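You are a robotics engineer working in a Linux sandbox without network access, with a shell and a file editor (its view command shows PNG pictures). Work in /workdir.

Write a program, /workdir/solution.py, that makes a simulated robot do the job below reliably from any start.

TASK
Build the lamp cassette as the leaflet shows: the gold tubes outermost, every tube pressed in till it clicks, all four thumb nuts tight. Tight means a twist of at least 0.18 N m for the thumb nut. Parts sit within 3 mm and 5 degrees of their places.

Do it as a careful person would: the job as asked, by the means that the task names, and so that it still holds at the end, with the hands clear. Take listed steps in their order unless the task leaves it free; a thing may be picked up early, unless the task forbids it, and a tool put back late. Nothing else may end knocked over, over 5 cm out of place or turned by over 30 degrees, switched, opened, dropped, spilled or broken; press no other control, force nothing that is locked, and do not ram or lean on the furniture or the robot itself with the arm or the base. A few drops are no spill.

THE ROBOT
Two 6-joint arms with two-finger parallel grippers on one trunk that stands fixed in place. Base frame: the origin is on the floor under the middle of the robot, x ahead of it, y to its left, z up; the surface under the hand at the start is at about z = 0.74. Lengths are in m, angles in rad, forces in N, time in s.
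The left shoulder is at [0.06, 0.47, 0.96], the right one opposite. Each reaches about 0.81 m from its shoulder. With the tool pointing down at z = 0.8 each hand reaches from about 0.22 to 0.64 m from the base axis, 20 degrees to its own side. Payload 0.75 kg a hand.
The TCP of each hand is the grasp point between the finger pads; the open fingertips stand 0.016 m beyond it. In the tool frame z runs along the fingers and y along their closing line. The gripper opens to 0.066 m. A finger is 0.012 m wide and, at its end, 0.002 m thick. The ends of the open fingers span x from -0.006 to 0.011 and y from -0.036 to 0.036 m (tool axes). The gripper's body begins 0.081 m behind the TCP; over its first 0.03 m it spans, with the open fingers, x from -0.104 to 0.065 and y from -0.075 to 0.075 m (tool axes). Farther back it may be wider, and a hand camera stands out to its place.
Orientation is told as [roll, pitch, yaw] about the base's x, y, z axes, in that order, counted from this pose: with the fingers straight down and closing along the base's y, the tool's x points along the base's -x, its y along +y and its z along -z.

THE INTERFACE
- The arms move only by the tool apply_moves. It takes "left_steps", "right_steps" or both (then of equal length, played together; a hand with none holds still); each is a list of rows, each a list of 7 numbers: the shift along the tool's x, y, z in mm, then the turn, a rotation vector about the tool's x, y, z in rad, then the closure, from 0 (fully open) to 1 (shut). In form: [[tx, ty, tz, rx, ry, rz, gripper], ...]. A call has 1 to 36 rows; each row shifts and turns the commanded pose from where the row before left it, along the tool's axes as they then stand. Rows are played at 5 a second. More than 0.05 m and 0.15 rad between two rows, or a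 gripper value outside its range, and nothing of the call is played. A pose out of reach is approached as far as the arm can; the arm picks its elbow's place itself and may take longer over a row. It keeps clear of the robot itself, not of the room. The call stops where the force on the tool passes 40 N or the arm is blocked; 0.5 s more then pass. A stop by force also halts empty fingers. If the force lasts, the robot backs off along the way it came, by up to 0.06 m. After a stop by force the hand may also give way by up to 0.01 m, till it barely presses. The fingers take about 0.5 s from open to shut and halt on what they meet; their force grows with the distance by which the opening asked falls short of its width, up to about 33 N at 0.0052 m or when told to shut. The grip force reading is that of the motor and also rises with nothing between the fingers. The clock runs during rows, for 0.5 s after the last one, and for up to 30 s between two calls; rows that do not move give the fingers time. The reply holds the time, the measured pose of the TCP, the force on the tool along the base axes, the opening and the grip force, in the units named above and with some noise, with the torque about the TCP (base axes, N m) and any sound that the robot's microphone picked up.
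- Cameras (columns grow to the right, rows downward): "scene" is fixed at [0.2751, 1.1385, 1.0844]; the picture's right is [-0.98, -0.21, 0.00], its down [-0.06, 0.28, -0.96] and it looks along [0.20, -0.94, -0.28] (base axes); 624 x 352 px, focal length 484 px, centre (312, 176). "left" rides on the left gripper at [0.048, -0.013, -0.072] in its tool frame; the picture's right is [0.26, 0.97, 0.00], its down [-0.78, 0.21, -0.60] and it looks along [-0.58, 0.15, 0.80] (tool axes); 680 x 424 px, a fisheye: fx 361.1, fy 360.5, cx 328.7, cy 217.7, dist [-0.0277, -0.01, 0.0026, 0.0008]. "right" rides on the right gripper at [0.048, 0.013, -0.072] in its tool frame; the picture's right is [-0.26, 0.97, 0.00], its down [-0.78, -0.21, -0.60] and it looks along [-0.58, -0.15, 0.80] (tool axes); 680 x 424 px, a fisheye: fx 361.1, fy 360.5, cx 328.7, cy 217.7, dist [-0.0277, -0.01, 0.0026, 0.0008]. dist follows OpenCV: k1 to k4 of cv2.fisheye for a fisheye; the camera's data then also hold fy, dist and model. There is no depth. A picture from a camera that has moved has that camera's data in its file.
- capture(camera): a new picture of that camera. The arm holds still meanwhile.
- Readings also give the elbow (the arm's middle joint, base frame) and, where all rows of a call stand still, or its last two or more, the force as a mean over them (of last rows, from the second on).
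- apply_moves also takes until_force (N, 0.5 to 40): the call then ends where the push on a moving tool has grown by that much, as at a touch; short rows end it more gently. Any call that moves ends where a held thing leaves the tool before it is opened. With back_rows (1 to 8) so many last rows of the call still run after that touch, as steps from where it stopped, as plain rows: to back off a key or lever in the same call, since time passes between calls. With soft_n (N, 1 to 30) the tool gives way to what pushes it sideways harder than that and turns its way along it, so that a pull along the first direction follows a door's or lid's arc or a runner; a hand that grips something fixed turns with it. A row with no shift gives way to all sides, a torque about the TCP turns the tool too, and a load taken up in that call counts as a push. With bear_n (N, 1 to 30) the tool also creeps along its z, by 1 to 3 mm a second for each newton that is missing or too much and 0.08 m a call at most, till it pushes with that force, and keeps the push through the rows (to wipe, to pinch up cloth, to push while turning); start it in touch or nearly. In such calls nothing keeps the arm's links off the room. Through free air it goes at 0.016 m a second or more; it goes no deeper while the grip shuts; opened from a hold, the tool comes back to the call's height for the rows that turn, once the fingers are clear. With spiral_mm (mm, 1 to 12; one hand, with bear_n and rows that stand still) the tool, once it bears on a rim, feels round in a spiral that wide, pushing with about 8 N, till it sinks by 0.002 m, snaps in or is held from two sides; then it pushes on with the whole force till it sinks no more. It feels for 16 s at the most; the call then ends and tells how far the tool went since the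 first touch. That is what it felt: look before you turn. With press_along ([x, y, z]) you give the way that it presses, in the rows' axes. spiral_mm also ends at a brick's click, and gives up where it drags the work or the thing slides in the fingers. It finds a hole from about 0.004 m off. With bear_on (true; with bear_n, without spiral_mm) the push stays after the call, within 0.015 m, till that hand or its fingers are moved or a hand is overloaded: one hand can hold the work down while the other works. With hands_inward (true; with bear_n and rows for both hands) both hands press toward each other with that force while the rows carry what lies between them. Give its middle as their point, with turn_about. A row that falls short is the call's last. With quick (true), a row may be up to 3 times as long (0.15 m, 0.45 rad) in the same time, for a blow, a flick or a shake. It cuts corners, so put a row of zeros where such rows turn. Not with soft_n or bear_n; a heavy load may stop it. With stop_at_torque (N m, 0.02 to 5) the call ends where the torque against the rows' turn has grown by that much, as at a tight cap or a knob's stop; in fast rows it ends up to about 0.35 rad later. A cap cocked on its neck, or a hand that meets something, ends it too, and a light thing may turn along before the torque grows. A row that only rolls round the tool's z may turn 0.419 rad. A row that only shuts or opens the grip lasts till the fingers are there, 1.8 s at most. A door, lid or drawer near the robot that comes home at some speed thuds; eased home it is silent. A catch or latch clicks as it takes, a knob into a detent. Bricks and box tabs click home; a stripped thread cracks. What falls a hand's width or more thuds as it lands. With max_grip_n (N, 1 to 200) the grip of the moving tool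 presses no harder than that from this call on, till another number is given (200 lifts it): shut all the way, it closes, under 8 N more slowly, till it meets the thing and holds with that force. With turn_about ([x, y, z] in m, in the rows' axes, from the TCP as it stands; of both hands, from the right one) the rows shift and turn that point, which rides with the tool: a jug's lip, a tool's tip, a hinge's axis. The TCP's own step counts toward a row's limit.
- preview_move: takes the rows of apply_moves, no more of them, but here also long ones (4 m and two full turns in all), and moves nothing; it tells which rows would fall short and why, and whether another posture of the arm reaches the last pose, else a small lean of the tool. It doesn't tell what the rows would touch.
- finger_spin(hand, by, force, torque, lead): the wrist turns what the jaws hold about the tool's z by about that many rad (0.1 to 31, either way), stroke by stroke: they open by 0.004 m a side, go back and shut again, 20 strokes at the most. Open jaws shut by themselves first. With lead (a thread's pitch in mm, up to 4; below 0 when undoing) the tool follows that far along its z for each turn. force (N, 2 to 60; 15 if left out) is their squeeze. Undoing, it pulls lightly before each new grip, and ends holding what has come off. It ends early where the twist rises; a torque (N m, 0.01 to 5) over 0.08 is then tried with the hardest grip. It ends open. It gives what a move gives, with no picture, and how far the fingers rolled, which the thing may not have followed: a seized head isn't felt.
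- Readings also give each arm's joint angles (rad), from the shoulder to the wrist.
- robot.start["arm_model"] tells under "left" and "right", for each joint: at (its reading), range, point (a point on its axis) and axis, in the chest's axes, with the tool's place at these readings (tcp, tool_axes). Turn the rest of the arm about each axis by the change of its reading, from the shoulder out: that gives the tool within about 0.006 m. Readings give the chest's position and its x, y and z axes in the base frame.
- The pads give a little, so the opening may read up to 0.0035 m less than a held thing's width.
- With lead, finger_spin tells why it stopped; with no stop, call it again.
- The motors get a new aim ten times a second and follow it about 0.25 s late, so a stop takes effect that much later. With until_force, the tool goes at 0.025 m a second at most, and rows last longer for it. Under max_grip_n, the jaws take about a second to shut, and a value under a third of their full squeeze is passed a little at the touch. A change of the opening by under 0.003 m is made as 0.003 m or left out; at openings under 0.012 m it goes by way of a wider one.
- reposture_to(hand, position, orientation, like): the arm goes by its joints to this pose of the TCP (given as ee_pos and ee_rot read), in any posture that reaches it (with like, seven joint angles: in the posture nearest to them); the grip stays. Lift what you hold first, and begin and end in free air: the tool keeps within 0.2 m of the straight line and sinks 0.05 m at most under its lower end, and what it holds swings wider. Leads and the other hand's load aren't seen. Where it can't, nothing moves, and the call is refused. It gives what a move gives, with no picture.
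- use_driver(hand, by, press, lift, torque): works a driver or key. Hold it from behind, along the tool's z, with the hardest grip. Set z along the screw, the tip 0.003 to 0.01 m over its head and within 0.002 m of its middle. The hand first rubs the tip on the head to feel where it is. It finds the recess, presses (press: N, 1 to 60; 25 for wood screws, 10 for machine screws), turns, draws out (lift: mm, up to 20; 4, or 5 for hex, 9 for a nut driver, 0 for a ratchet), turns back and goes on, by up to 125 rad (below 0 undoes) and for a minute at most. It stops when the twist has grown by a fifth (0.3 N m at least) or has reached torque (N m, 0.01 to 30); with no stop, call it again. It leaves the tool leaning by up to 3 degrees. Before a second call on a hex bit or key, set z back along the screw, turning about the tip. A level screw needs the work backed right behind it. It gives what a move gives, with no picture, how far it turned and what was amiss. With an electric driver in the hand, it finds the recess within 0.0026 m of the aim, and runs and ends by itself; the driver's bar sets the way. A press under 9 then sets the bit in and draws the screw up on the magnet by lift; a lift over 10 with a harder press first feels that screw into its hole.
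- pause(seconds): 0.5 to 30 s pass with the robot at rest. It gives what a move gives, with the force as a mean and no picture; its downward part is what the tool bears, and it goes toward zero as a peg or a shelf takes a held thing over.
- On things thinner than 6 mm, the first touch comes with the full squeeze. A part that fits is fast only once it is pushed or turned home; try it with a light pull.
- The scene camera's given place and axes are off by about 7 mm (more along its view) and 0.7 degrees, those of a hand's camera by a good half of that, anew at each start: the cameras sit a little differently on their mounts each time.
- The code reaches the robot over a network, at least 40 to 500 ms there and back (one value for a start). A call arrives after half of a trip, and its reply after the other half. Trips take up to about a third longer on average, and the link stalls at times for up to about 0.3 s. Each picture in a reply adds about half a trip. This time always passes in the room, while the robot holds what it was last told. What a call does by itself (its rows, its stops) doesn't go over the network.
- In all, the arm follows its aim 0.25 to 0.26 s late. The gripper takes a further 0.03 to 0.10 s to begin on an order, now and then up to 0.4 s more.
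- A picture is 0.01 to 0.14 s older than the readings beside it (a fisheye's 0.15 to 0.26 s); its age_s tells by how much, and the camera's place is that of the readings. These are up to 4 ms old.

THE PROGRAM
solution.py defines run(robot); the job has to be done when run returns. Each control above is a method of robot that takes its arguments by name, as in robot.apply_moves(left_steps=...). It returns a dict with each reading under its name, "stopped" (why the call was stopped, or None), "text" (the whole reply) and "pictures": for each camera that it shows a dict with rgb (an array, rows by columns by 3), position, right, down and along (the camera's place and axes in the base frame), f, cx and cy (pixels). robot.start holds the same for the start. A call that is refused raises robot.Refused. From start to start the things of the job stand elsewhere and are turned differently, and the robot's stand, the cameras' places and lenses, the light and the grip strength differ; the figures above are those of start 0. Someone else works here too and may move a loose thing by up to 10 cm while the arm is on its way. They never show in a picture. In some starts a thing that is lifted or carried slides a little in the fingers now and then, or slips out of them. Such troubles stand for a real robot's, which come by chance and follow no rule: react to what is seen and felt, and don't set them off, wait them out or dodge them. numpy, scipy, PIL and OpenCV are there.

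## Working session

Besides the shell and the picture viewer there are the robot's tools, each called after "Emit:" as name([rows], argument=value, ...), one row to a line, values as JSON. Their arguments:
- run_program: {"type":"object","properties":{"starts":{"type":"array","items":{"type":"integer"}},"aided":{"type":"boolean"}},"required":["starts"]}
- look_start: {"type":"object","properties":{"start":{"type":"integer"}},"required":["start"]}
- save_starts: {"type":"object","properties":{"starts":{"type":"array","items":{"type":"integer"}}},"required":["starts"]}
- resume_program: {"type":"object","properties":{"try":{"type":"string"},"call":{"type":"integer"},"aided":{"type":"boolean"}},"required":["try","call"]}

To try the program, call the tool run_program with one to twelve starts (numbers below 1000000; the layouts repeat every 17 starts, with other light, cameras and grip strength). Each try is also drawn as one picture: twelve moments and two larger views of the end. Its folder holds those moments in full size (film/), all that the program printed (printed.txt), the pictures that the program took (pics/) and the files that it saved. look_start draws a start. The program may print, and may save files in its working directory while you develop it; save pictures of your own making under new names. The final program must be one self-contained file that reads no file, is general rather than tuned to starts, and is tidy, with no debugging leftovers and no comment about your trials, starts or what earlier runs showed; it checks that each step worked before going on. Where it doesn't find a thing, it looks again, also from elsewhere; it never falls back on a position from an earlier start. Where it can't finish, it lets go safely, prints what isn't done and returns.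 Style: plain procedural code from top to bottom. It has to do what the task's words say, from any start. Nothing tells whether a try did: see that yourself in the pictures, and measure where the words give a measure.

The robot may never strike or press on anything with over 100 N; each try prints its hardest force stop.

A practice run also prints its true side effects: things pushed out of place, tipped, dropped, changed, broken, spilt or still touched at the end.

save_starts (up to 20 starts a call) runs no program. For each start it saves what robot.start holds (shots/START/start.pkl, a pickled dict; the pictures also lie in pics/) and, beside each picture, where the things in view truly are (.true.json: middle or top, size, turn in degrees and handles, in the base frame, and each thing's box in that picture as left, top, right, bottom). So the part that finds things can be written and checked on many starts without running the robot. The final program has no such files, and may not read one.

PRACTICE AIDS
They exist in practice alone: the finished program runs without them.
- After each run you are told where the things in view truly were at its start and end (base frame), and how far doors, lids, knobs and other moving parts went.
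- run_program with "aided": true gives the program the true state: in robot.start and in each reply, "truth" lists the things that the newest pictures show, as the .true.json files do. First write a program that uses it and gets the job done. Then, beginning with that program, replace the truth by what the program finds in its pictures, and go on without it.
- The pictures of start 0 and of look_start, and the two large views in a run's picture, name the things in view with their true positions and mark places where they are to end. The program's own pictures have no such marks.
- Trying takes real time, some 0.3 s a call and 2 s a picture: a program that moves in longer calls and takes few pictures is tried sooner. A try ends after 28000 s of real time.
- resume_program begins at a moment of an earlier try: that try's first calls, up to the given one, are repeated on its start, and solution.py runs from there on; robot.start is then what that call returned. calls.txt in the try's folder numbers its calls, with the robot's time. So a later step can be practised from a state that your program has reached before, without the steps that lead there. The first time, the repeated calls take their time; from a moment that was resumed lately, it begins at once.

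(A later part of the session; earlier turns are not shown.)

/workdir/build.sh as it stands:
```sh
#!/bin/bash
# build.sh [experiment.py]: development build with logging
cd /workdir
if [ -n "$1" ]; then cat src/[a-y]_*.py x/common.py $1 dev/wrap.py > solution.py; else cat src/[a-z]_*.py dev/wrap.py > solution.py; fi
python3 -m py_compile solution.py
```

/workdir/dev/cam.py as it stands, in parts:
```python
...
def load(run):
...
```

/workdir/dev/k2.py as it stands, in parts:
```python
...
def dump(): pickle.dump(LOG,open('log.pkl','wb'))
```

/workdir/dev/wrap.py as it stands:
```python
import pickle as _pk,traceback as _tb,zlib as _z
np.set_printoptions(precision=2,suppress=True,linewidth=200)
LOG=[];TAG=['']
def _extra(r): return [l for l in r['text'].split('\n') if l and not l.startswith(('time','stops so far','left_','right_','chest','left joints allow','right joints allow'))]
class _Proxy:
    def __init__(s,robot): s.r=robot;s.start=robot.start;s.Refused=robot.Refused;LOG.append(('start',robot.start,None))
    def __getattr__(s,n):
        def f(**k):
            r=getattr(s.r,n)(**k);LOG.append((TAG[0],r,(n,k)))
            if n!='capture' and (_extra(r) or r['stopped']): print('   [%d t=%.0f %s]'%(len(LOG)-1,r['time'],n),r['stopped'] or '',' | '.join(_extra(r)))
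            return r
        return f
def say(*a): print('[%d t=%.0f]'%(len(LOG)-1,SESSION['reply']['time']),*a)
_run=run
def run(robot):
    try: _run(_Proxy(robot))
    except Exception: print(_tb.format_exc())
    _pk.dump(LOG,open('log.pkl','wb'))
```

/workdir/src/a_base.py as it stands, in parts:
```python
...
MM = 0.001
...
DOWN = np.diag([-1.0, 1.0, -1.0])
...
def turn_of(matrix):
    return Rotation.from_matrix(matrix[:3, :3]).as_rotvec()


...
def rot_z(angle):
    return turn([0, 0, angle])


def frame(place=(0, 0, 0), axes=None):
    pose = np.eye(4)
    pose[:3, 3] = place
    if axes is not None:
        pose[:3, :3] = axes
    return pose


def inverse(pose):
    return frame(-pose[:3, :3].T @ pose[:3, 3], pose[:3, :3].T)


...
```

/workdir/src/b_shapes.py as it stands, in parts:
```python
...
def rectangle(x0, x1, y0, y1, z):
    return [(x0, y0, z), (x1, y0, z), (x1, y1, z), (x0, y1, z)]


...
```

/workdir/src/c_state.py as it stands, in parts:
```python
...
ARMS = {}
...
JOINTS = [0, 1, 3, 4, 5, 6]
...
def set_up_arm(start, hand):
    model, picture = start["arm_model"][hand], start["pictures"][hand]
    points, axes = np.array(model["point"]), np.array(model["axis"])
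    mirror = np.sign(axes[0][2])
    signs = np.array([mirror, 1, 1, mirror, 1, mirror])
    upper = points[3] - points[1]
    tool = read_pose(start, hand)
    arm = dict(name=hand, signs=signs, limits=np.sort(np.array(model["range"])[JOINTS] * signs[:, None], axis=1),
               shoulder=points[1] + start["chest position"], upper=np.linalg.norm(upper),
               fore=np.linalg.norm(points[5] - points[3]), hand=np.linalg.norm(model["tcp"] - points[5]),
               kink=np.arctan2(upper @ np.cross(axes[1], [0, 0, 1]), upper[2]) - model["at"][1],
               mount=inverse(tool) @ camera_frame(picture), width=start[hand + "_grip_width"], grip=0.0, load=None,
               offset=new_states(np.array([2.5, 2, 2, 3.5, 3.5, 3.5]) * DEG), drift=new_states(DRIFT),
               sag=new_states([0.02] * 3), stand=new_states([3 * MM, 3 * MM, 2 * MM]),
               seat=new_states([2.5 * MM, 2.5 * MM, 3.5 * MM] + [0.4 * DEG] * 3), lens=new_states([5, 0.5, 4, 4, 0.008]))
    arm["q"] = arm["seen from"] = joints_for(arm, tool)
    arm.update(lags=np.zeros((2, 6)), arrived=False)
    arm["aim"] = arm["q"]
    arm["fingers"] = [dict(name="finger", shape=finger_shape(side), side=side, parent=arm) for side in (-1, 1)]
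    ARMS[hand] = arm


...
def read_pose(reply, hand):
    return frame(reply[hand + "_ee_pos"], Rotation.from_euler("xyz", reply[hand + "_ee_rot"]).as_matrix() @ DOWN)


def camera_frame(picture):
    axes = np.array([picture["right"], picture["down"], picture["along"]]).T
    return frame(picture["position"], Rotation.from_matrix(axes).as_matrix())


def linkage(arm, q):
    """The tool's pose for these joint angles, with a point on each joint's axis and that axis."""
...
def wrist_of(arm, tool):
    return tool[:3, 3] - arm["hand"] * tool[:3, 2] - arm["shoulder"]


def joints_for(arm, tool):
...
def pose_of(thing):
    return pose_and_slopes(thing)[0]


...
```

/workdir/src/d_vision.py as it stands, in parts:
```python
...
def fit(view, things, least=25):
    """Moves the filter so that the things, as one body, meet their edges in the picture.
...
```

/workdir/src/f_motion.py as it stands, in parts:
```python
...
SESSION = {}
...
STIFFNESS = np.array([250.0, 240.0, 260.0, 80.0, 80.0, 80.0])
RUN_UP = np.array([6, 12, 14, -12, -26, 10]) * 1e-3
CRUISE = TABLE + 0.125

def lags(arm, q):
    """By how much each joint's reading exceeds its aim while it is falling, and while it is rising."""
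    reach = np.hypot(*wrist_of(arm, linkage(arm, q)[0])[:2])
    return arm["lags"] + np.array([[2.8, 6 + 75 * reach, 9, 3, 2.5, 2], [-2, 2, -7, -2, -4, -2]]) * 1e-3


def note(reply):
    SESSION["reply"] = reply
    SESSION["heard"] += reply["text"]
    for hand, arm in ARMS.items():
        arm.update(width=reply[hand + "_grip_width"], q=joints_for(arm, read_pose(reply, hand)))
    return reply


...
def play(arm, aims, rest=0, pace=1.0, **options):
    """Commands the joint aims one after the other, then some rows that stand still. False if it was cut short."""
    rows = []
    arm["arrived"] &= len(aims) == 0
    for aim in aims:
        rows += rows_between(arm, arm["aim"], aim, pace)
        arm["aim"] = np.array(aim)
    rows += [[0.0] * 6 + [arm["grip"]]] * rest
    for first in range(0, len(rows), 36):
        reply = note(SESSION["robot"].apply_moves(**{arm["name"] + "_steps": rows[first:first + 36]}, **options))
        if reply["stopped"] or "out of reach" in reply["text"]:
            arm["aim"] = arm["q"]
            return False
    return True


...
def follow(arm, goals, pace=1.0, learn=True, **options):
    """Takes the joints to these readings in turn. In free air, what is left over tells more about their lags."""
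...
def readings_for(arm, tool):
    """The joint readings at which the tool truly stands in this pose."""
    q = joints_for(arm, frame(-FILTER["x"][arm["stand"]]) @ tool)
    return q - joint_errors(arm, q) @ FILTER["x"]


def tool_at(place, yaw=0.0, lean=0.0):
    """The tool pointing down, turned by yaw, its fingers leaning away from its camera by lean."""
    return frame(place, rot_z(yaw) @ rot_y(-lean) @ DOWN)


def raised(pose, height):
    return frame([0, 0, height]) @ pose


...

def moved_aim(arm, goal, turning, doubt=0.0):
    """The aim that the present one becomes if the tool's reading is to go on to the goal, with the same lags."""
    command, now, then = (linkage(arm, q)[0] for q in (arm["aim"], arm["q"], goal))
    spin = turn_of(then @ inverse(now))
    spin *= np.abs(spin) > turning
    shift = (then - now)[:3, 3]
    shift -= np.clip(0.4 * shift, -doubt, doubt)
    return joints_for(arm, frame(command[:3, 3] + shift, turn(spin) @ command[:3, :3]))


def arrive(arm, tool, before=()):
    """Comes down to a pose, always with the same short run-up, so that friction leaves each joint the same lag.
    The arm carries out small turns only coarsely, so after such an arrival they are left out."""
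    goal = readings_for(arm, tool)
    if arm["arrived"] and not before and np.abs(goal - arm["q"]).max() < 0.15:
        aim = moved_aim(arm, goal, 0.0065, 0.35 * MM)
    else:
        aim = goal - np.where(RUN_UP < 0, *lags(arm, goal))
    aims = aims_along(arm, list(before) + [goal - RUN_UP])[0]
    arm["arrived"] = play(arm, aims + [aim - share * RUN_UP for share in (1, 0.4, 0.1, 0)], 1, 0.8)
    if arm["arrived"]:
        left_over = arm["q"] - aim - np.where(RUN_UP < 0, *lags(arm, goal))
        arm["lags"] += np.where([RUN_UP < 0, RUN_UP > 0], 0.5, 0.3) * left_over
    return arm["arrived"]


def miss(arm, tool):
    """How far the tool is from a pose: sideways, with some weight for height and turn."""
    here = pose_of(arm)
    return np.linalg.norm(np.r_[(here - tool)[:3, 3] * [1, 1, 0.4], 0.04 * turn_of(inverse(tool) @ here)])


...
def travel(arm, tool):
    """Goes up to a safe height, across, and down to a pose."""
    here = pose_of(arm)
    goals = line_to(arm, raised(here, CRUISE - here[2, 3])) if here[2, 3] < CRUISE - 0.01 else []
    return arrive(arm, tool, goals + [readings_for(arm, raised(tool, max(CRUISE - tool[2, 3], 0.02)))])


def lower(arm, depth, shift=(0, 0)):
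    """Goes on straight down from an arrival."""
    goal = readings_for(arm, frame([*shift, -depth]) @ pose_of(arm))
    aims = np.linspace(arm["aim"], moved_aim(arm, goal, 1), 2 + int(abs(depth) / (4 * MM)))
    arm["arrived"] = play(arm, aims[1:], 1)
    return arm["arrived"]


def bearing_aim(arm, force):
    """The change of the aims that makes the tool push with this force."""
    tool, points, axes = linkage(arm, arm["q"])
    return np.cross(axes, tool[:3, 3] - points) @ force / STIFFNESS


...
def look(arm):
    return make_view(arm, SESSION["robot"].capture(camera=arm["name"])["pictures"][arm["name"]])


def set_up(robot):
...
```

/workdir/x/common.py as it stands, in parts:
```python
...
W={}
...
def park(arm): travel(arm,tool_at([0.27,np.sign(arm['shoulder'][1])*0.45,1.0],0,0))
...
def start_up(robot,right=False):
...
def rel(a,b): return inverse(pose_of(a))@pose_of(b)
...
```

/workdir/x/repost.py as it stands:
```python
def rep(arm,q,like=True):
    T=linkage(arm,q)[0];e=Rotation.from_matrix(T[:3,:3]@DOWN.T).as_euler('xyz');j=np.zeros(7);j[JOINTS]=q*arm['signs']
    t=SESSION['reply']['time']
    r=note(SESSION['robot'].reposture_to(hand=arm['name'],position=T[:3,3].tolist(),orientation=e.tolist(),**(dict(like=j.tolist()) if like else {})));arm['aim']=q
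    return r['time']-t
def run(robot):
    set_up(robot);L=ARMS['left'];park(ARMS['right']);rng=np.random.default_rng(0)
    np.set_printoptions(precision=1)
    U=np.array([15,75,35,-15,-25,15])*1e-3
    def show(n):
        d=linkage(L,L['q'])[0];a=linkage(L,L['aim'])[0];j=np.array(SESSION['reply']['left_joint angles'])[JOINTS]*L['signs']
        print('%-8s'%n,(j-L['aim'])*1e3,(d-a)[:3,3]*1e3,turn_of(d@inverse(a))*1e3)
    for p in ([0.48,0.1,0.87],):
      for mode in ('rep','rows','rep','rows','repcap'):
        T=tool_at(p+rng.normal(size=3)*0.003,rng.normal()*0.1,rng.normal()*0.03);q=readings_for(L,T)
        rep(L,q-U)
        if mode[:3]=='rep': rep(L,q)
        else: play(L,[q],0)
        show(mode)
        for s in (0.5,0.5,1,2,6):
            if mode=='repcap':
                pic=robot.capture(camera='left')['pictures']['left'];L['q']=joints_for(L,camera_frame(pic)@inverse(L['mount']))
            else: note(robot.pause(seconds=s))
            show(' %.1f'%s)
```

Emit:
run_program(starts=[16], aided=true)

```text
start 16: the program ran to its end; ended at 72 s after 36 calls; force stops 0; side effects: none; picture: runs/021_start16/film.png
truly, at the start (base frame, m): cassette housing middle [0.399, 0.074, 0.771], turned -1.0 degrees; wire guard middle [0.446, -0.159, 0.753], turned -83.0 degrees; end cover middle [0.454, 0.577, 0.75], turned 7.0 degrees; end cover middle [0.43, -0.389, 0.75], turned -128.0 degrees; gold quartz tube middle [0.379, 0.324, 0.761], turned -96.0 degrees; ruby quartz tube middle [0.345, 0.327, 0.761], turned -96.0 degrees; ruby quartz tube middle [0.413, 0.321, 0.761], turned -96.0 degrees; ruby quartz tube middle [0.514, 0.311, 0.761], turned -96.0 degrees; ruby quartz tube middle [0.447, 0.318, 0.761], turned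 -96.0 degrees; gold quartz tube middle [0.481, 0.314, 0.761], turned -96.0 degrees; thumb nut middle [0.266, 0.442, 0.749], turned -104.0 degrees; thumb nut middle [0.376, 0.578, 0.749], turned -103.0 degrees; thumb nut middle [0.267, 0.494, 0.749], turned 154.0 degrees; thumb nut middle [0.247, 0.254, 0.749], turned 47.0 degrees; lamp cradle middle [0.431, 0.319, 0.749], turned -96.0 degrees; cassette leaflet middle [0.697, 0.222, 0.873], turned -87.0 degrees
truly, at the end (base frame, m): cassette housing middle [0.399, 0.074, 0.771], turned -1.0 degrees; wire guard middle [0.446, -0.159, 0.753], turned -83.0 degrees; end cover middle [0.454, 0.577, 0.75], turned 7.0 degrees; end cover middle [0.43, -0.389, 0.75], turned -128.0 degrees; gold quartz tube middle [0.379, 0.324, 0.761], turned -96.0 degrees; ruby quartz tube middle [0.345, 0.327, 0.761], turned -96.0 degrees; ruby quartz tube middle [0.413, 0.321, 0.761], turned -96.0 degrees; ruby quartz tube middle [0.514, 0.311, 0.761], turned -96.0 degrees; ruby quartz tube middle [0.447, 0.318, 0.761], turned -96.0 degrees; gold quartz tube middle [0.481, 0.314, 0.761], turned -96.0 degrees; thumb nut middle [0.266, 0.442, 0.749], turned -104.0 degrees; thumb nut middle [0.376, 0.578, 0.749], turned -103.0 degrees; thumb nut middle [0.267, 0.494, 0.749], turned 154.0 degrees; thumb nut middle [0.247, 0.254, 0.749], turned 47.0 degrees; cassette leaflet middle [0.697, 0.222, 0.873], turned -87.0 degrees; lamp cradle middle [0.431, 0.319, 0.749], turned -96.0 degrees
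rep      [-2.7  5.5 -5.1  1.8  5.1  1.4] [-1.  -0.4 -1.7] [ 5.   1.  -3.6]
 0.5     [-2.7  6.5  5.9  1.8 -1.9  1.4] [-1.8  0.6 -5.3] [ 9.   5.  -3.7]
 0.5     [-2.7  6.5  6.9  1.8 -1.9  1.4] [-1.9  0.8 -5.7] [ 7.9  7.  -3.6]
 1.0     [-2.7  6.5  6.9  1.8 -3.9  1.4] [-1.8  0.8 -6.5] [ 7.9  7.  -3.6]
 2.0     [-2.7  8.5  8.9  1.8 -3.9  1.4] [-2.2  1.4 -7. ] [ 9.9  8.  -3.7]
 6.0     [-0.7 10.5 10.9  1.8 -4.9  3.4] [-2.4  1.6 -8.8] [11.9 10.  -1.7]
rows     [-2.6  5.6 -1.5  3.7  3.7 -2.5] [-1.3  0.7 -2.9] [8.3 3.5 0.1]
 0.5     [-2.6  8.6  0.5  3.7  3.7 -2.5] [-1.7  1.  -4.3] [10.5  6.3 -0. ]
 0.5     [-1.6  8.6  0.5  3.7  3.7 -2.5] [-1.7  1.1 -4.6] [10.5  6.3 -0. ]
 1.0     [-1.6  8.6  0.5  3.7  3.7 -2.5] [-1.7  1.1 -4.9] [10.5  6.3 -0. ]
 2.0     [-1.6 10.6  0.5  3.7  3.7 -2.5] [-1.4  1.2 -5.6] [12.6  8.2  1.9]
 6.0     [-1.6 12.6  2.5  3.7  3.7 -2.5] [-1.5  1.5 -7. ] [12.7 10.2  1.9]
rep      [-3.5  5.7 -4.3  3.1  4.2 -0.7] [-1.2 -0.4 -1.7] [ 5.1  2.5 -1.3]
 0.5     [-3.5  6.7 -0.3  1.1  1.2 -0.7] [-1.5 -0.1 -3.6] [ 7.1  4.5 -0.4]
 0.5     [-3.5  6.7  1.7  1.1 -0.8 -0.7] [-1.6  0.1 -4.1] [ 7.1  4.5 -0.4]
 1.0     [-1.5  6.7  1.7  1.1 -0.8 -0.7] [-1.6  0.4 -4.7] [ 7.1  5.5 -1.4]
 2.0     [-1.5  8.7  2.7  1.1 -0.8 -0.7] [-1.9  0.6 -5.6] [ 9.1  5.4 -1.5]
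 6.0     [-1.5 10.7  4.7  1.1 -2.8 -0.7] [-2.2  1.2 -7.3] [10.2  9.4  0.5]
rows     [-2.3  3.2  4.8  1.6 -1.3  0.1] [-1.3  0.4 -3.1] [ 5.9  3.5 -3. ]
 0.5     [-2.3  6.2  4.8  0.6 -1.3  2.1] [-1.7  0.6 -4.9] [ 6.7  6.5 -3. ]
 0.5     [-2.3  6.2  4.8  0.6 -1.3  2.1] [-1.7  0.7 -5.2] [ 6.7  6.5 -3. ]
 1.0     [-2.3  8.2  4.8  0.6 -1.3  2.1] [-1.8  1.  -5.6] [ 8.7  6.6 -0.9]
 2.0     [-0.3  8.2  4.8  0.6 -1.3  2.1] [-1.7  0.9 -6.2] [ 8.7  8.6 -0.9]
 6.0     [-0.3 10.2  4.8 -1.4 -1.3  2.1] [-1.8  1.3 -7.5] [ 9.6 10.7 -0.9]
repcap   [-2.3  5.3 -4.8  3.9  6.6 -3.4] [-0.8 -0.2 -1.6] [6.9 2.4 2. ]
 0.5     [-2.3  5.3 -4.8  3.9  6.6 -3.4] [-1.1  0.  -1.9] [6.5 2.6 1.3]
 0.5     [-2.3  5.3 -4.8  3.9  6.6 -3.4] [-1.6  0.4 -3.2] [8.2 4.6 1.5]
 1.0     [-2.3  5.3 -4.8  3.9  6.6 -3.4] [-1.7  0.5 -3.3] [8.3 4.8 1.6]
 2.0     [-2.3  5.3 -4.8  3.9  6.6 -3.4] [-1.8  0.5 -3.4] [8.4 5.  1.6]
 6.0     [-2.3  5.3 -4.8  3.9  6.6 -3.4] [-1.8  0.5 -3.5] [8.5 5.1 1.6]
```

```bash
cd /workdir && cat > dev/map.py <<'E'
import json,numpy as np,cv2,glob,sys
def things(s):
    T={}
    for c in ('scene','left','right'):
        for t in json.load(open(f'/workdir/shots/{s}/pics/000_{c}.true.json'))['things']: T[(t['name'],tuple(t['centre']))]=t
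    return list(T.values())
if __name__=='__main__':
  ims=[]
  for s in range(17):
    im=np.full((250,400,3),255,np.uint8);sc=280
    P=lambda x,y:(int(215-y*sc),int(265-x*sc))
    for sy in (0.47,-0.47): cv2.circle(im,P(0.06,sy),int(0.57*sc),(200,200,255),1)
    for t in things(s):
        c=np.array(t['centre']);a=np.radians(t['yaw']);R=np.array([[np.cos(a),-np.sin(a)],[np.sin(a),np.cos(a)]]);h=np.array(t['size'][:2])/2
        if 'tube' in t['name']: continue
        col={'cassette housing':(0,0,0),'wire guard':(255,0,0),'end cover':(0,160,220),'thumb nut':(0,0,255),'lamp cradle':(0,90,130)}.get(t['name'],(150,150,150))
        cv2.polylines(im,[np.array([P(*(c[:2]+R@(h*k))) for k in ((1,1),(1,-1),(-1,-1),(-1,1))])],True,col,1)
        if 'housing' in t['name']:
            for k in ((1,1),(1,-1),(-1,-1),(-1,1)): cv2.circle(im,P(*(c[:2]+R@(np.array([0.11,0.08])*k))),2,(0,150,0),-1)
    cv2.putText(im,str(s),(5,20),0,0.7,(0,0,0),2);cv2.line(im,P(0.2,0.8),P(0.2,-0.7),(220,220,220));cv2.line(im,P(0.3,0.8),P(0.3,-0.7),(220,220,220));cv2.line(im,P(0.1,0),P(0.9,0),(220,220,220))
    cv2.rectangle(im,(0,0),(399,249),(0,0,0));ims.append(im)
  ims+= [ims[0]*0+255]*3
  cv2.imwrite('v/map.png',np.vstack([np.hstack(ims[i:i+4]) for i in range(0,20,4)]))
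E
python3 dev/map.py
```

```text
(no output)
```

View /workdir/v/map.png

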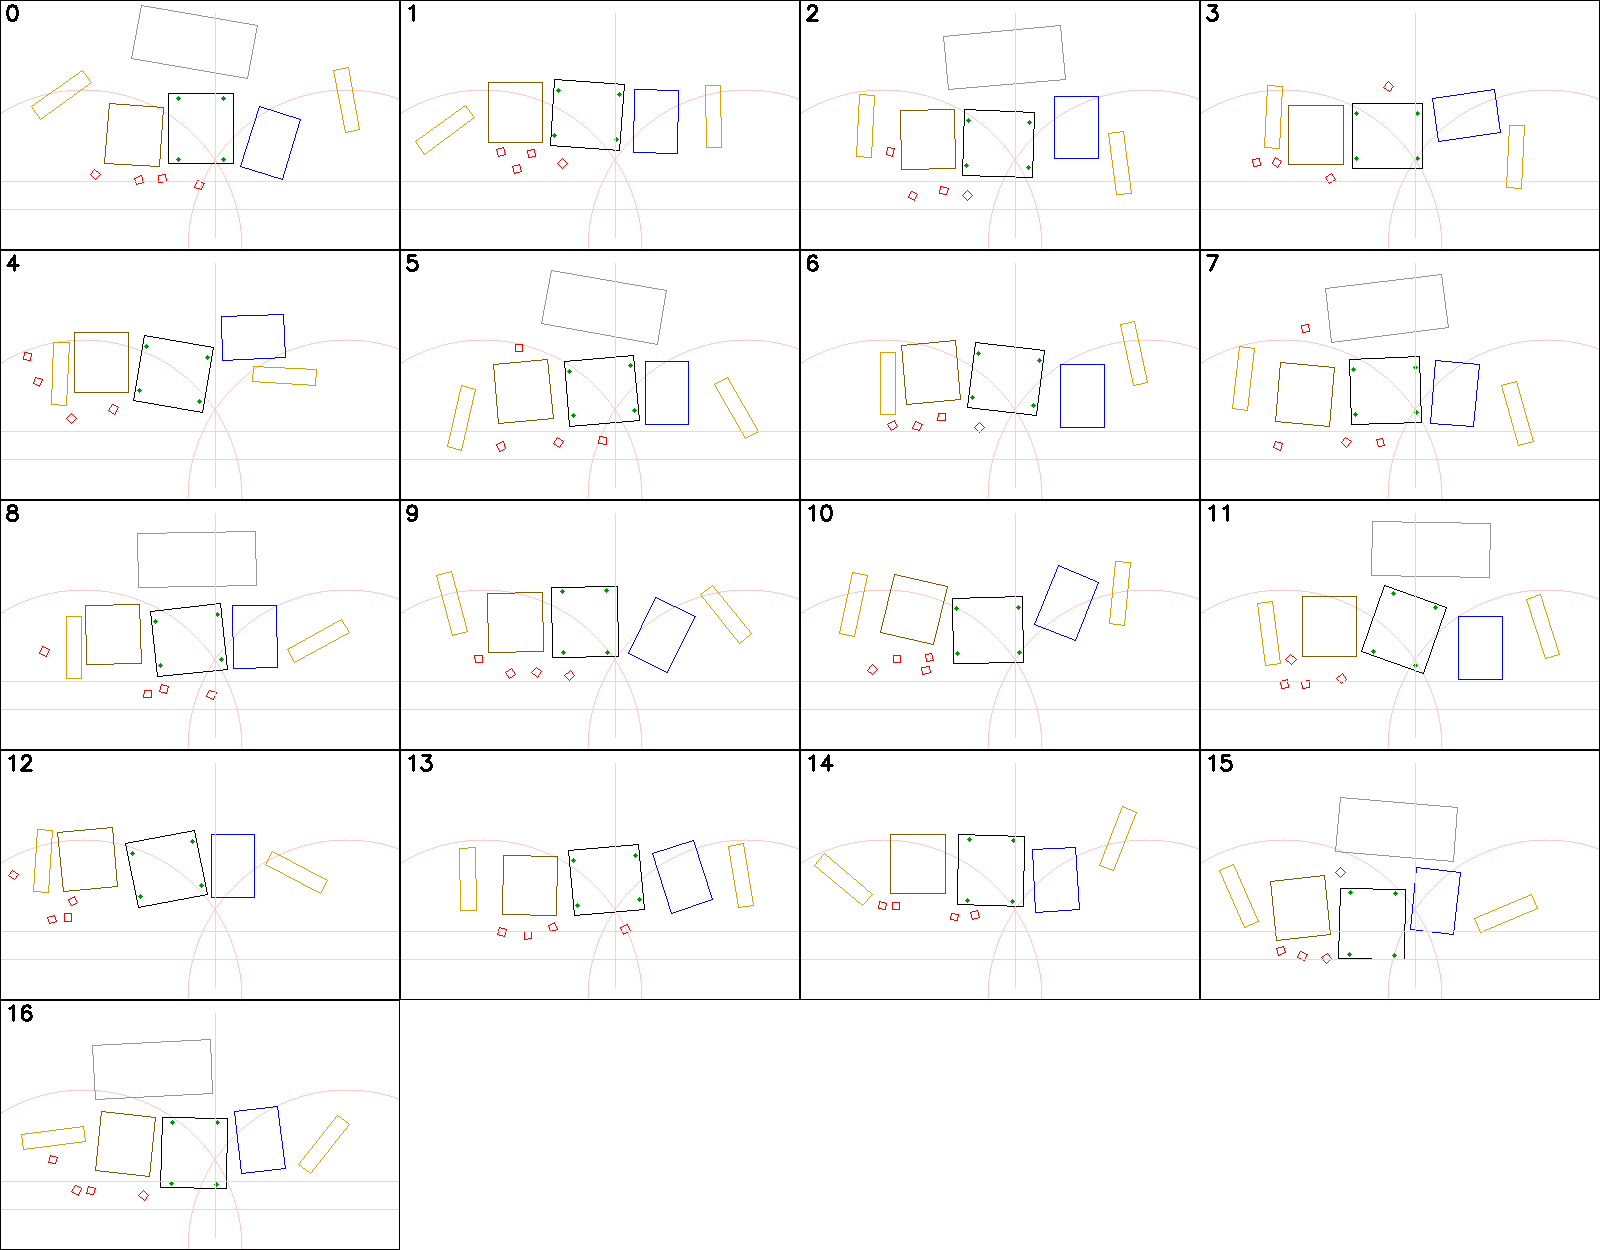

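```bash
cd /workdir && python3 - <<'E'
s=open('/workdir/x/repost.py').read()
s=s[:s.index("def run")]+'''def run(robot):
    set_up(robot);L=ARMS['left'];park(ARMS['right']);rng=np.random.default_rng(0);rec=[]
    U=np.array([15,75,35,-15,-25,15])*1e-3
    def cam(): return camera_frame(robot.capture(camera='left')['pictures']['left'])@inverse(L['mount'])
    def shift(T,ds,rest):
        note(robot.apply_moves(left_steps=[list(np.array(d)@T[:3,:3])+[0,0,0,0] for d in ds]+[[0]*7]*rest))
    for reach in (0.50,0.575):
      out=np.array([0.75,-0.66,0]);tan=np.array([0.66,0.75,0]);up=np.array([0,0,1.])
      T0=tool_at(L['shoulder']*[1,1,0]+reach*out+[0,0,0.87],0.3);q=readings_for(L,T0)
      for mode in ('rep','rows1','rows2'):
        E=[];rep(L,q);T=T0
        for k in range(6):
            N=frame(rng.normal(size=3)*MM)@T0;d=(N-T)[:3,3]/MM;T=N
            if mode=='rep':
                q=readings_for(L,T);rep(L,q-U);rep(L,q);play(L,[],1)
            elif mode=='rows1':
                shift(T,[d+35*up+5*out-5*tan,0*up,-17*up-5*out+5*tan,-10*up,-6*up,-2*up],1)
            else:
                shift(T,[d+40*up+6*out-5*tan,0*up,-16*up-3*out+3*tan,-8*up-1.5*out+1.5*tan,-6*up-out+0.5*tan,-5*up-0.5*out,-3*up,-2*up],1)
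            a=cam();T=raised(T,-0.004);shift(T,[-2*up,-2*up],1);b=note(SESSION['reply']) and read_pose(SESSION['reply'],'left')
            B=np.array([out,tan,up]);E.append(np.r_[B@(a-N)[:3,3]/MM,turn_of(a@inverse(N))*1e3,B@(b-a)[:3,3]/MM]);rec.append((reach,mode,N,a,b))
        E=np.array(E);print(reach,mode,'mean',E.mean(0),'\\n    sd',E.std(0))
    pickle.dump(rec,open('rec.pkl','wb'))
'''
open('/workdir/x/repost.py','w').write(s)
E
./build.sh x/repost.py
```

```text
(no output)
```

Emit:
run_program(starts=[16], aided=true)

```text
start 16: the program ran to its end; ended at 158 s after 139 calls; force stops 0; side effects: none; picture: runs/022_start16/film.png
truly, at the start (base frame, m): cassette housing middle [0.399, 0.074, 0.771], turned -1.0 degrees; wire guard middle [0.446, -0.159, 0.753], turned -83.0 degrees; end cover middle [0.454, 0.577, 0.75], turned 7.0 degrees; end cover middle [0.43, -0.389, 0.75], turned -128.0 degrees; gold quartz tube middle [0.379, 0.324, 0.761], turned -96.0 degrees; ruby quartz tube middle [0.345, 0.327, 0.761], turned -96.0 degrees; ruby quartz tube middle [0.413, 0.321, 0.761], turned -96.0 degrees; ruby quartz tube middle [0.514, 0.311, 0.761], turned -96.0 degrees; ruby quartz tube middle [0.447, 0.318, 0.761], turned -96.0 degrees; gold quartz tube middle [0.481, 0.314, 0.761], turned -96.0 degrees; thumb nut middle [0.266, 0.442, 0.749], turned -104.0 degrees; thumb nut middle [0.376, 0.578, 0.749], turned -103.0 degrees; thumb nut middle [0.267, 0.494, 0.749], turned 154.0 degrees; thumb nut middle [0.247, 0.254, 0.749], turned 47.0 degrees; lamp cradle middle [0.431, 0.319, 0.749], turned -96.0 degrees; cassette leaflet middle [0.697, 0.222, 0.873], turned -87.0 degrees
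truly, at the end (base frame, m): cassette housing middle [0.399, 0.074, 0.771], turned -1.0 degrees; wire guard middle [0.446, -0.159, 0.753], turned -83.0 degrees; end cover middle [0.454, 0.577, 0.75], turned 7.0 degrees; end cover middle [0.43, -0.389, 0.75], turned -128.0 degrees; gold quartz tube middle [0.379, 0.324, 0.761], turned -96.0 degrees; ruby quartz tube middle [0.345, 0.327, 0.761], turned -96.0 degrees; ruby quartz tube middle [0.413, 0.321, 0.761], turned -96.0 degrees; ruby quartz tube middle [0.514, 0.311, 0.761], turned -96.0 degrees; ruby quartz tube middle [0.447, 0.318, 0.761], turned -96.0 degrees; gold quartz tube middle [0.481, 0.314, 0.761], turned -96.0 degrees; thumb nut middle [0.266, 0.442, 0.749], turned -104.0 degrees; thumb nut middle [0.376, 0.578, 0.749], turned -103.0 degrees; thumb nut middle [0.267, 0.494, 0.749], turned 154.0 degrees; thumb nut middle [0.247, 0.254, 0.749], turned 47.0 degrees; cassette leaflet middle [0.697, 0.222, 0.873], turned -87.0 degrees; lamp cradle middle [0.431, 0.319, 0.749], turned -96.0 degrees
0.5 rep mean [-0.83 -0.78 -2.2   4.9   4.86 -3.28 -0.05  0.03 -3.91] 
    sd [0.23 0.21 0.73 1.36 1.71 0.77 0.36 0.13 0.63]
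0.5 rows1 mean [-1.41 -1.48 -5.05  8.93  7.61 -3.28 -0.02  0.15 -2.15] 
    sd [0.29 0.33 1.22 2.01 3.36 0.13 0.27 0.09 0.35]
0.5 rows2 mean [-1.64 -1.68 -7.15 11.21 12.49 -3.05 -0.23  0.02 -2.24] 
    sd [0.52 0.29 2.14 2.78 3.33 0.22 0.43 0.21 0.34]
0.575 rep mean [-1.31 -0.91 -4.54  8.35  6.37 -2.25 -0.16  0.19 -3.49] 
    sd [0.27 0.22 0.94 2.46 2.46 1.13 0.52 0.14 0.96]
0.575 rows1 mean [ -7.5   -2.27 -26.65  37.35  39.21  -1.77   0.63   0.02  -1.68] 
    sd [0.33 0.37 1.39 1.99 2.3  0.22 0.49 0.16 0.99]
0.575 rows2 mean [ -7.33  -2.61 -28.21  38.16  41.22  -1.83   0.09   0.04  -2.46] 
    sd [0.38 0.14 0.55 0.67 0.72 0.14 0.61 0.11 0.81]
```

```bash
cd /workdir && cat > dev/n3.py <<'E'
exec(open('/workdir/dev/core.py').read())
R=pickle.load(open('runs/022_start16/rec.pkl','rb'));B=np.array([[0.75,-0.66,0],[0.66,0.75,0],[0,0,1]])
np.set_printoptions(precision=1)
for reach,mode,N,a,b in R: print(reach,mode,N[:3,3]*1e3,B@(a-N)[:3,3]/MM,B@turn_of(a@inverse(N))*1e3,B@(b-a)[:3,3]/MM,B@turn_of(b@inverse(a))*1e3)
E
python3 dev/n3.py
```

```text
0.5 rep [435.2 139.7 870.6] [-0.9 -0.9 -3.5] [-1.4  7.6 -2. ] [ 0.   0.2 -2.8] [ 0.8  0.9 -0. ]
0.5 rep [435.2 139.3 870.4] [-0.7 -0.5 -2.2] [-0.   6.4 -2.6] [ 0.2 -0.  -3.5] [ 0.3  1.7 -0.4]
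0.5 rep [436.4 140.7 869.3] [-0.6 -1.1 -2.5] [ 2.3  9.1 -4.1] [-0.3 -0.1 -4.2] [0.9 1.8 1.1]
0.5 rep [433.8 139.2 870. ] [-0.6 -1.  -1.4] [-0.   7.4 -4.1] [-0.6  0.2 -4.7] [ 1.1  0.1 -0.9]
0.5 rep [432.8 139.6 868.8] [-0.8 -0.6 -1.4] [-1.   6.6 -3.3] [-0.2  0.1 -4.4] [ 1.  -0.8 -0.7]
0.5 rep [434.4 139.3 869.7] [-1.3 -0.7 -2.1] [ 2.9  4.2 -3.5] [ 0.5 -0.2 -3.8] [ 1.4 -1.   0.5]
0.5 rows1 [435.5 140.8 869.9] [-1.6 -2.1 -5. ] [ 2.6 10.5 -3.3] [ 0.5  0.2 -1.9] [-0.  -6.3  0.3]
0.5 rows1 [436.5 139.1 870.4] [-1.1 -1.4 -3. ] [ 2.5  5.6 -3.5] [ 0.   0.1 -2.3] [ 0.1 -1.4  0.5]
0.5 rows1 [436.  139.9 869.3] [-0.9 -1.4 -4. ] [ 2.4  8.1 -3.3] [-0.  0. -2.] [ 1.3 -2.2  0.3]
0.5 rows1 [434.2 139.3 870.2] [-1.5 -1.7 -5.5] [ 1.1 15.8 -3.3] [-0.1  0.3 -2.8] [ 0.7 -5.2  0.2]
0.5 rows1 [434.1 139.6 869.8] [-1.6 -1.2 -6.7] [ 0.8 15.3 -3.2] [-0.3  0.1 -1.7] [ 1.3 -2.5 -0.8]
0.5 rows1 [435.6 140.  870.4] [-1.8 -1.1 -6.1] [ 0.7 14.3 -3.1] [-0.3  0.1 -2.2] [ 0.3 -3.1 -0.9]
0.5 rows2 [434.4 139.7 870.8] [-2.  -1.4 -7.3] [ 0.6 17.4 -3.4] [ 0.3 -0.  -1.6] [ 1.4 -4.6  0.4]
0.5 rows2 [436.6 138.5 871.5] [-0.7 -1.6 -3.3] [ 0.3  9.1 -3.2] [ 0.2 -0.3 -2.7] [ 1.7 -2.1  0.2]
0.5 rows2 [436.4 140.6 870.3] [-1.6 -1.2 -6.7] [ 0.3 15.7 -3. ] [-0.9 -0.1 -2.5] [ 0.  -1.9 -0. ]
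0.5 rows2 [434.8 141.3 872. ] [-1.8 -2.  -9.8] [-0.1 22.2 -3. ] [-0.5  0.2 -2.3] [ 0.5 -2.5 -0.1]
0.5 rows2 [436.9 141.1 870.4] [-1.4 -1.8 -6.5] [ 0.1 15.  -2.7] [-0.3 -0.  -2.1] [ 0.2 -1.2 -0.4]
0.5 rows2 [433.9 139.8 870.7] [-2.3 -2.  -9.3] [-0.1 21.2 -3.1] [-0.1  0.4 -2.2] [ 0.8 -2.8 -0. ]
0.575 rep [490.1  90.7 870.4] [-1.1 -0.8 -4. ] [ 2.  12.7 -3.4] [-0.2  0.1 -4.3] [ 0.9 -0.4  0.4]
0.575 rep [492.   89.1 869.3] [-1.8 -0.8 -6. ] [ 0.6 13.5 -3.6] [ 0.7  0.2 -1.4] [-0.4 -1.8  0.5]
0.575 rep [490.9  89.1 871.7] [-1.3 -0.8 -3.8] [ 2.1  4.3 -2.1] [-0.2 -0.  -3.7] [-0.2  2.7  1.1]
0.575 rep [490.9  90.6 869.7] [-1.5 -0.7 -5. ] [ 4.8 12.  -2.7] [-0.5  0.1 -3.6] [ 0.8  1.  -0.3]
0.575 rep [492.9  91.6 870.6] [-0.9 -1.3 -3.3] [ 0.4  8.3 -0.5] [ 0.2  0.4 -3.9] [-0.1 -0.3  0.5]
0.575 rep [489.1  90.4 870.7] [-1.2 -1.1 -5.2] [ 2.5 11.  -1.2] [-1.   0.2 -4. ] [0.5 3.5 0.1]
0.575 rows1 [492.4  89.7 871.8] [ -7.7  -2.3 -28.3] [ 2.6 56.3 -2. ] [ 0.8 -0.2 -1.2] [ 1.3 -6.   0.5]
0.575 rows1 [490.   89.6 870.9] [ -7.2  -2.  -25.7] [ 2.7 53.5 -1.9] [ 0.2 -0.1 -2.6] [-0.5 -2.1  0.4]
0.575 rows1 [491.4  92.3 870.2] [ -6.9  -1.7 -26.4] [ 1.8 52.6 -1.3] [-0.1  0.1 -2.8] [ 0.9 -0.3 -1.3]
0.575 rows1 [490.7  89.9 868.9] [ -7.5  -2.3 -24.4] [ 2.1 49.  -1.7] [ 1.   0.2 -0.9] [ 0.3 -4.9  0.3]
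0.575 rows1 [490.1  90.9 870.6] [ -7.8  -2.5 -26.7] [ 1.8 54.2 -1.8] [ 1.3 -0.1 -0.2] [ 2.4 -5.3 -0.7]
0.575 rows1 [492.6  89.5 871.7] [ -7.8  -2.9 -28.4] [ 1.8 58.7 -1.8] [ 0.6  0.2 -2.5] [ 0.6 -5.1  0.2]
0.575 rows2 [491.1  91.9 869.6] [ -7.6  -2.8 -28. ] [ 1.5 56.6 -1.6] [ 1.2 -0.  -1.1] [ 2.1 -4.9 -1. ]
0.575 rows2 [490.6  90.5 871. ] [ -7.5  -2.6 -28.6] [ 1.8 56.7 -1.8] [-0.3  0.2 -2.7] [ 1.6 -1.4 -0.9]
0.575 rows2 [491.5  89.7 868.7] [ -7.8  -2.4 -28.9] [ 1.2 57.2 -1.8] [ 0.4  0.  -1.9] [ 1.2 -3.6 -0.8]
0.575 rows2 [489.9  90.8 871. ] [ -6.9  -2.5 -27.7] [ 1.5 55.1 -2.1] [-0.7 -0.1 -3. ] [ 0.9 -1.5 -0.6]
0.575 rows2 [491.2  89.2 870.9] [ -6.7  -2.6 -27.5] [ 1.3 54.5 -1.9] [-0.2  0.1 -3.6] [ 1.1 -0.9 -0.8]
0.575 rows2 [490.1  89.6 870.6] [ -7.4  -2.8 -28.7] [ 1.2 56.4 -1.9] [ 0.2  0.2 -2.4] [ 1.1 -2.8 -0.8]
```

```bash
cd /workdir && python3 - <<'E'
import pickle,numpy as np
np.set_printoptions(precision=1,suppress=True,linewidth=200)
L=pickle.load(open('runs/022_start16/log.pkl','rb'))
for i,e in enumerate(L):
    if 92<=i<=108:
        r=e[1];n,k=e[2]
        print(i,n,r.get('time'),np.array(r.get('left_ee_pos',0))*1e3,np.array(r.get('left_joint angles',0))*1e3,np.array(k.get('position',0))*1e3,np.array(k.get('left_steps',[[0]*7]))[:,:3].sum(0),len(k.get('left_steps',[])))
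E
```

```text
92 reposture_to 101.9 [490.5  86.5 889.1] [ 731.  901.    0.  707.  -12. 1511. 1028.] [494.3  82.8 924.6] [0 0 0] 0
93 reposture_to 102.9 [491.2  91.  868.3] [ 721.  934.    0.  712.   -2. 1503. 1019.] [492.9  91.6 870.6] [0 0 0] 0
94 apply_moves 103.8 [491.4  91.2 867.3] [ 721.  934.    0.  714.   -2. 1501. 1019.] 0.0 [0. 0. 0.] 1
95 capture None 0.0 0.0 0.0 [0 0 0] 0
96 apply_moves 105.4 [491.8  91.5 863.5] [ 721.  937.    0.  723.    0. 1491. 1019.] 0.0 [0. 0. 4.] 3
97 reposture_to 106.4 [487.3  84.8 889.4] [ 738.  892.    0.  721.  -12. 1506. 1037.] [490.6  81.5 924.5] [0 0 0] 0
98 reposture_to 107.4 [487.8  90.  868.1] [ 728.  918.    0.  742.   -3. 1487. 1026.] [489.1  90.4 870.7] [0 0 0] 0
99 apply_moves 108.3 [487.4  90.4 865.4] [ 728.  923.    0.  742.   -3. 1487. 1026.] 0.0 [0. 0. 0.] 1
100 capture None 0.0 0.0 0.0 [0 0 0] 0
101 apply_moves 109.8 [486.9  91.1 861.5] [ 726.  927.    0.  747.   -3. 1482. 1025.] 0.0 [0. 0. 4.] 3
102 reposture_to 110.7 [486.7  91.6 861.8] [ 726.  927.    0.  745.   -3. 1489. 1025.] [489.1  90.4 870.7] [0 0 0] 0
103 apply_moves 112.8 [485.   93.1 843.5] [ 726.  974.    0.  717.   -2. 1506. 1025.] 0.0 [-0.8 -0.9 -1.8] 7
104 capture None 0.0 0.0 0.0 [0 0 0] 0
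105 apply_moves 114.4 [485.6  92.4 842.4] [ 726.  974.    0.  723.   -2. 1496. 1025.] 0.0 [0. 0. 4.] 3
106 apply_moves 116.5 [483.3  92.7 845.1] [ 730.  962.    0.  738.   -2. 1496. 1026.] 0.0 [ 2.2  0.6 -3.1] 7
107 capture None 0.0 0.0 0.0 [0 0 0] 0
108 apply_moves 118.0 [483.3  92.7 842.6] [ 728.  960.    0.  747.   -2. 1485. 1026.] 0.0 [0. 0. 4.] 3
```

```bash
cd /workdir && python3 - <<'E'
s=open('/workdir/x/repost.py').read()
s=s[:s.index("def run")]+'''def run(robot):
    set_up(robot);L=ARMS['left'];park(ARMS['right']);rng=np.random.default_rng(0);rec=[]
    def cam(): return camera_frame(robot.capture(camera='left')['pictures']['left'])@inverse(L['mount'])
    T=tool_at([0.40,0.2,0.9],0.3);play(L,[readings_for(L,raised(T,0.05)),readings_for(L,T)],1);S=[linkage(L,L['aim'])[0]]
    def go(*Ns,rest=1):
        rows=[]
        for N in Ns:
            s=inverse(S[0])@N;S[0]=N;rows.append(list(s[:3,3]/MM)+list(turn_of(s))+[0])
        note(robot.apply_moves(left_steps=rows+[[0]*7]*rest))
    tan=np.array([0.62,0.78,0])
    yaw=lambda a:frame(T[:3,3],rot_z(a)@T[:3,:3])
    for k in range(12):
        a=rng.normal()*0.02;go(yaw(a-0.05),yaw(a-0.05),yaw(a));rec.append(('big',a,cam()))
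    go(yaw(-0.05),yaw(0))
    for k in range(1,31):
        go(yaw(k*0.001),rest=0);rec.append(('ramp',k*0.001,cam()))
    for k in range(12):
        a=rng.normal()*0.003;go(frame(tan*(a-0.008))@T,frame(tan*(a-0.008))@T,frame(tan*a)@T);rec.append(('bigpos',a,cam()))
    for k in range(1,21):
        go(frame(tan*(a+k*0.0002))@T,rest=0);rec.append(('ramppos',a+k*0.0002,cam()))
    for n in ('big','ramp'): print(n,np.array([(a*1e3,(turn_of(c@inverse(T))[2]-a)*1e3) for m,a,c in rec if m==n]).T)
    for n in ('bigpos','ramppos'): print(n,np.array([(a*1e3,((c-T)[:3,3]@tan-a)*1e3) for m,a,c in rec if m==n]).T)
'''
open('/workdir/x/repost.py','w').write(s)
E
./build.sh x/repost.py
```

```text
(no output)
```

Emit:
run_program(starts=[16], aided=true)

```text
start 16: the program ran to its end; ended at 110 s after 151 calls; force stops 0; side effects: none; picture: runs/023_start16/film.png
truly, at the start (base frame, m): cassette housing middle [0.399, 0.074, 0.771], turned -1.0 degrees; wire guard middle [0.446, -0.159, 0.753], turned -83.0 degrees; end cover middle [0.454, 0.577, 0.75], turned 7.0 degrees; end cover middle [0.43, -0.389, 0.75], turned -128.0 degrees; gold quartz tube middle [0.379, 0.324, 0.761], turned -96.0 degrees; ruby quartz tube middle [0.345, 0.327, 0.761], turned -96.0 degrees; ruby quartz tube middle [0.413, 0.321, 0.761], turned -96.0 degrees; ruby quartz tube middle [0.514, 0.311, 0.761], turned -96.0 degrees; ruby quartz tube middle [0.447, 0.318, 0.761], turned -96.0 degrees; gold quartz tube middle [0.481, 0.314, 0.761], turned -96.0 degrees; thumb nut middle [0.266, 0.442, 0.749], turned -104.0 degrees; thumb nut middle [0.376, 0.578, 0.749], turned -103.0 degrees; thumb nut middle [0.267, 0.494, 0.749], turned 154.0 degrees; thumb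 nut middle [0.247, 0.254, 0.749], turned 47.0 degrees; lamp cradle middle [0.431, 0.319, 0.749], turned -96.0 degrees; cassette leaflet middle [0.697, 0.222, 0.873], turned -87.0 degrees
truly, at the end (base frame, m): cassette housing middle [0.399, 0.074, 0.771], turned -1.0 degrees; wire guard middle [0.446, -0.159, 0.753], turned -83.0 degrees; end cover middle [0.454, 0.577, 0.75], turned 7.0 degrees; end cover middle [0.43, -0.389, 0.75], turned -128.0 degrees; gold quartz tube middle [0.379, 0.324, 0.761], turned -96.0 degrees; ruby quartz tube middle [0.345, 0.327, 0.761], turned -96.0 degrees; ruby quartz tube middle [0.413, 0.321, 0.761], turned -96.0 degrees; ruby quartz tube middle [0.514, 0.311, 0.761], turned -96.0 degrees; ruby quartz tube middle [0.447, 0.318, 0.761], turned -96.0 degrees; gold quartz tube middle [0.481, 0.314, 0.761], turned -96.0 degrees; thumb nut middle [0.266, 0.442, 0.749], turned -104.0 degrees; thumb nut middle [0.376, 0.578, 0.749], turned -103.0 degrees; thumb nut middle [0.267, 0.494, 0.749], turned 154.0 degrees; thumb nut middle [0.247, 0.254, 0.749], turned 47.0 degrees; lamp cradle middle [0.431, 0.319, 0.749], turned -96.0 degrees; cassette leaflet middle [0.697, 0.222, 0.873], turned -87.0 degrees
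big [[  2.51  -2.64  12.81   2.1  -10.71   7.23  26.08  18.94 -14.07 -25.31 -12.47   0.83]
 [  0.62  -3.24  -3.27  -2.13  -1.88  -0.03  -3.68  -1.52  -4.14  -2.93  -3.48  -7.8 ]]
ramp [[ 1.    2.    3.    4.    5.    6.    7.    8.    9.   10.   11.   12.   13.   14.   15.   16.   17.   18.   19.   20.   21.   22.   23.   24.   25.   26.   27.   28.   29.   30.  ]
 [-1.98 -2.91 -3.86 -4.8  -5.78 -6.76 -7.66 -1.73 -2.77 -3.69 -4.65 -5.59 -6.44 -1.63 -2.52 -3.5  -4.45 -5.38 -6.32 -0.9  -1.91 -2.93 -3.88 -4.9  -5.9  -1.67 -2.57 -3.52 -4.44 -5.43]]
bigpos [[-6.98 -0.66 -3.74 -2.2  -1.63 -0.95  1.23  3.13 -0.39  4.1  -2.    1.05]
 [-0.45 -0.04  0.19 -0.13  0.59  0.48  0.65  0.73  1.08  0.01  0.71  0.36]]
ramppos [[1.25 1.45 1.65 1.85 2.05 2.25 2.45 2.65 2.85 3.05 3.25 3.45 3.65 3.85 4.05 4.25 4.45 4.65 4.85 5.05]
 [0.24 0.66 0.46 0.4  0.26 0.06 0.62 0.42 0.37 0.72 0.54 0.4  0.34 0.63 0.46 0.32 0.18 0.04 0.35 0.22]]
```

```bash
cd /workdir && python3 - <<'E'
s=open('src/f_motion.py').read()
a=s.index("def moved_aim");b=s.index("def miss(")
s=s[:a]+'''def arrive(arm, tool, before=()):
    """Comes down to a pose by the joints, always with the same run-up, so that friction leaves each the same lag."""
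    goal = readings_for(arm, tool)
    if not follow(arm, list(before) + [goal - RUN_UP], learn=False):
        return False
    aim = goal - arm["arrival"] - np.array([-1.6, 30 * reach_of(arm, goal) - 10, -3, 1.5, 4.5, -1.5]) * 1e-3
    pose, like = linkage(arm, aim)[0], np.zeros(7)
    like[JOINTS] = aim * arm["signs"]
    angles = Rotation.from_matrix(pose[:3, :3] @ DOWN).as_euler("xyz")
    reply = note(SESSION["robot"].reposture_to(hand=arm["name"], position=pose[:3, 3].tolist(),
                                               orientation=angles.tolist(), like=like.tolist()))
    arm["aim"] = arm["q"]
    if reply["stopped"] or not play(arm, [], 1):
        return False
    arm["arrival"] += 0.5 * np.clip(arm["q"] - goal, -0.01, 0.01)
    return True


'''+s[b:]
a=s.index("def lower(");b=s.index("def bearing_aim")
s=s[:a]+'''def lower(arm, depth, **options):
    """Goes on straight down from an arrival."""
    command = linkage(arm, arm["aim"])[0]
    depths = np.linspace(0, depth, 2 + int(depth / (4 * MM)))[1:]
    return play(arm, [joints_for(arm, raised(command, -step)) for step in depths], 1, **options)


'''+s[b:]
s=s.replace('''    reach = np.hypot(*wrist_of(arm, linkage(arm, q)[0])[:2])
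    return arm["lags"] + np.array([[2.8, 6 + 75 * reach,''','''    return arm["lags"] + np.array([[2.8, 6 + 75 * reach_of(arm, q),''')
s=s.replace('''def lags(arm, q):''','''def reach_of(arm, q):
    return np.hypot(*wrist_of(arm, linkage(arm, q)[0])[:2])


def lags(arm, q):''')
s=s.replace('''    arm["arrived"] &= len(aims) == 0\n''','')
s=s.replace("RUN_UP = np.array([6, 12, 14, -12, -26, 10])","RUN_UP = np.array([7, 22, 16, -12, -38, 10])")
open('src/f_motion.py','w').write(s)
s=open('src/c_state.py').read()
s=s.replace("arm.update(lags=np.zeros((2, 6)), arrived=False)","arm.update(lags=np.zeros((2, 6)), arrival=np.zeros(6))")
open('src/c_state.py','w').write(s)
E
cat > x/servo.py <<'E'
def run(robot):
    start_up(robot);L=ARMS['left'];H=W['housing'];rng=np.random.default_rng(1);h=pose_of(H)[:3,3];E=[]
    for trial in range(10):
        T=tool_at(h+[0,0.0,0.085]+rng.uniform(-1,1,3)*[0.09,0.06,0.005],rng.uniform(-1.5,0.5),rng.uniform(0,0.15))
        if np.linalg.norm(wrist_of(L,T))>0.595: continue
        T=inverse(pose_of(H))@T
        travel(L,raised(pose_of(H)@T,0.02));fit(look(L),[H]);e=[]
        for k in range(3):
            arrive(L,pose_of(H)@T);fit(look(L),[H]);d=rel(H,L);e.append(np.r_[(d-T)[:3,3]/MM,turn_of(d@inverse(T))*1e3])
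        lower(L,0.005);fit(look(L),[H]);d2=rel(H,L);e.append(np.r_[(d2-raised(d,-0.005))[:3,3]/MM,turn_of(d2@inverse(d))*1e3])
        E.append(e);print('span %.3f'%np.linalg.norm(wrist_of(L,pose_of(L))),*[np.round(x[:3],1) for x in e],np.round(e[2][3:]))
    print(np.sqrt((np.array(E)**2).mean(0)));print(np.array(E).mean(0));print(L['lags']*1e3,L['arrival']*1e3)
E
./build.sh x/servo.py
```

```text
(no output)
```

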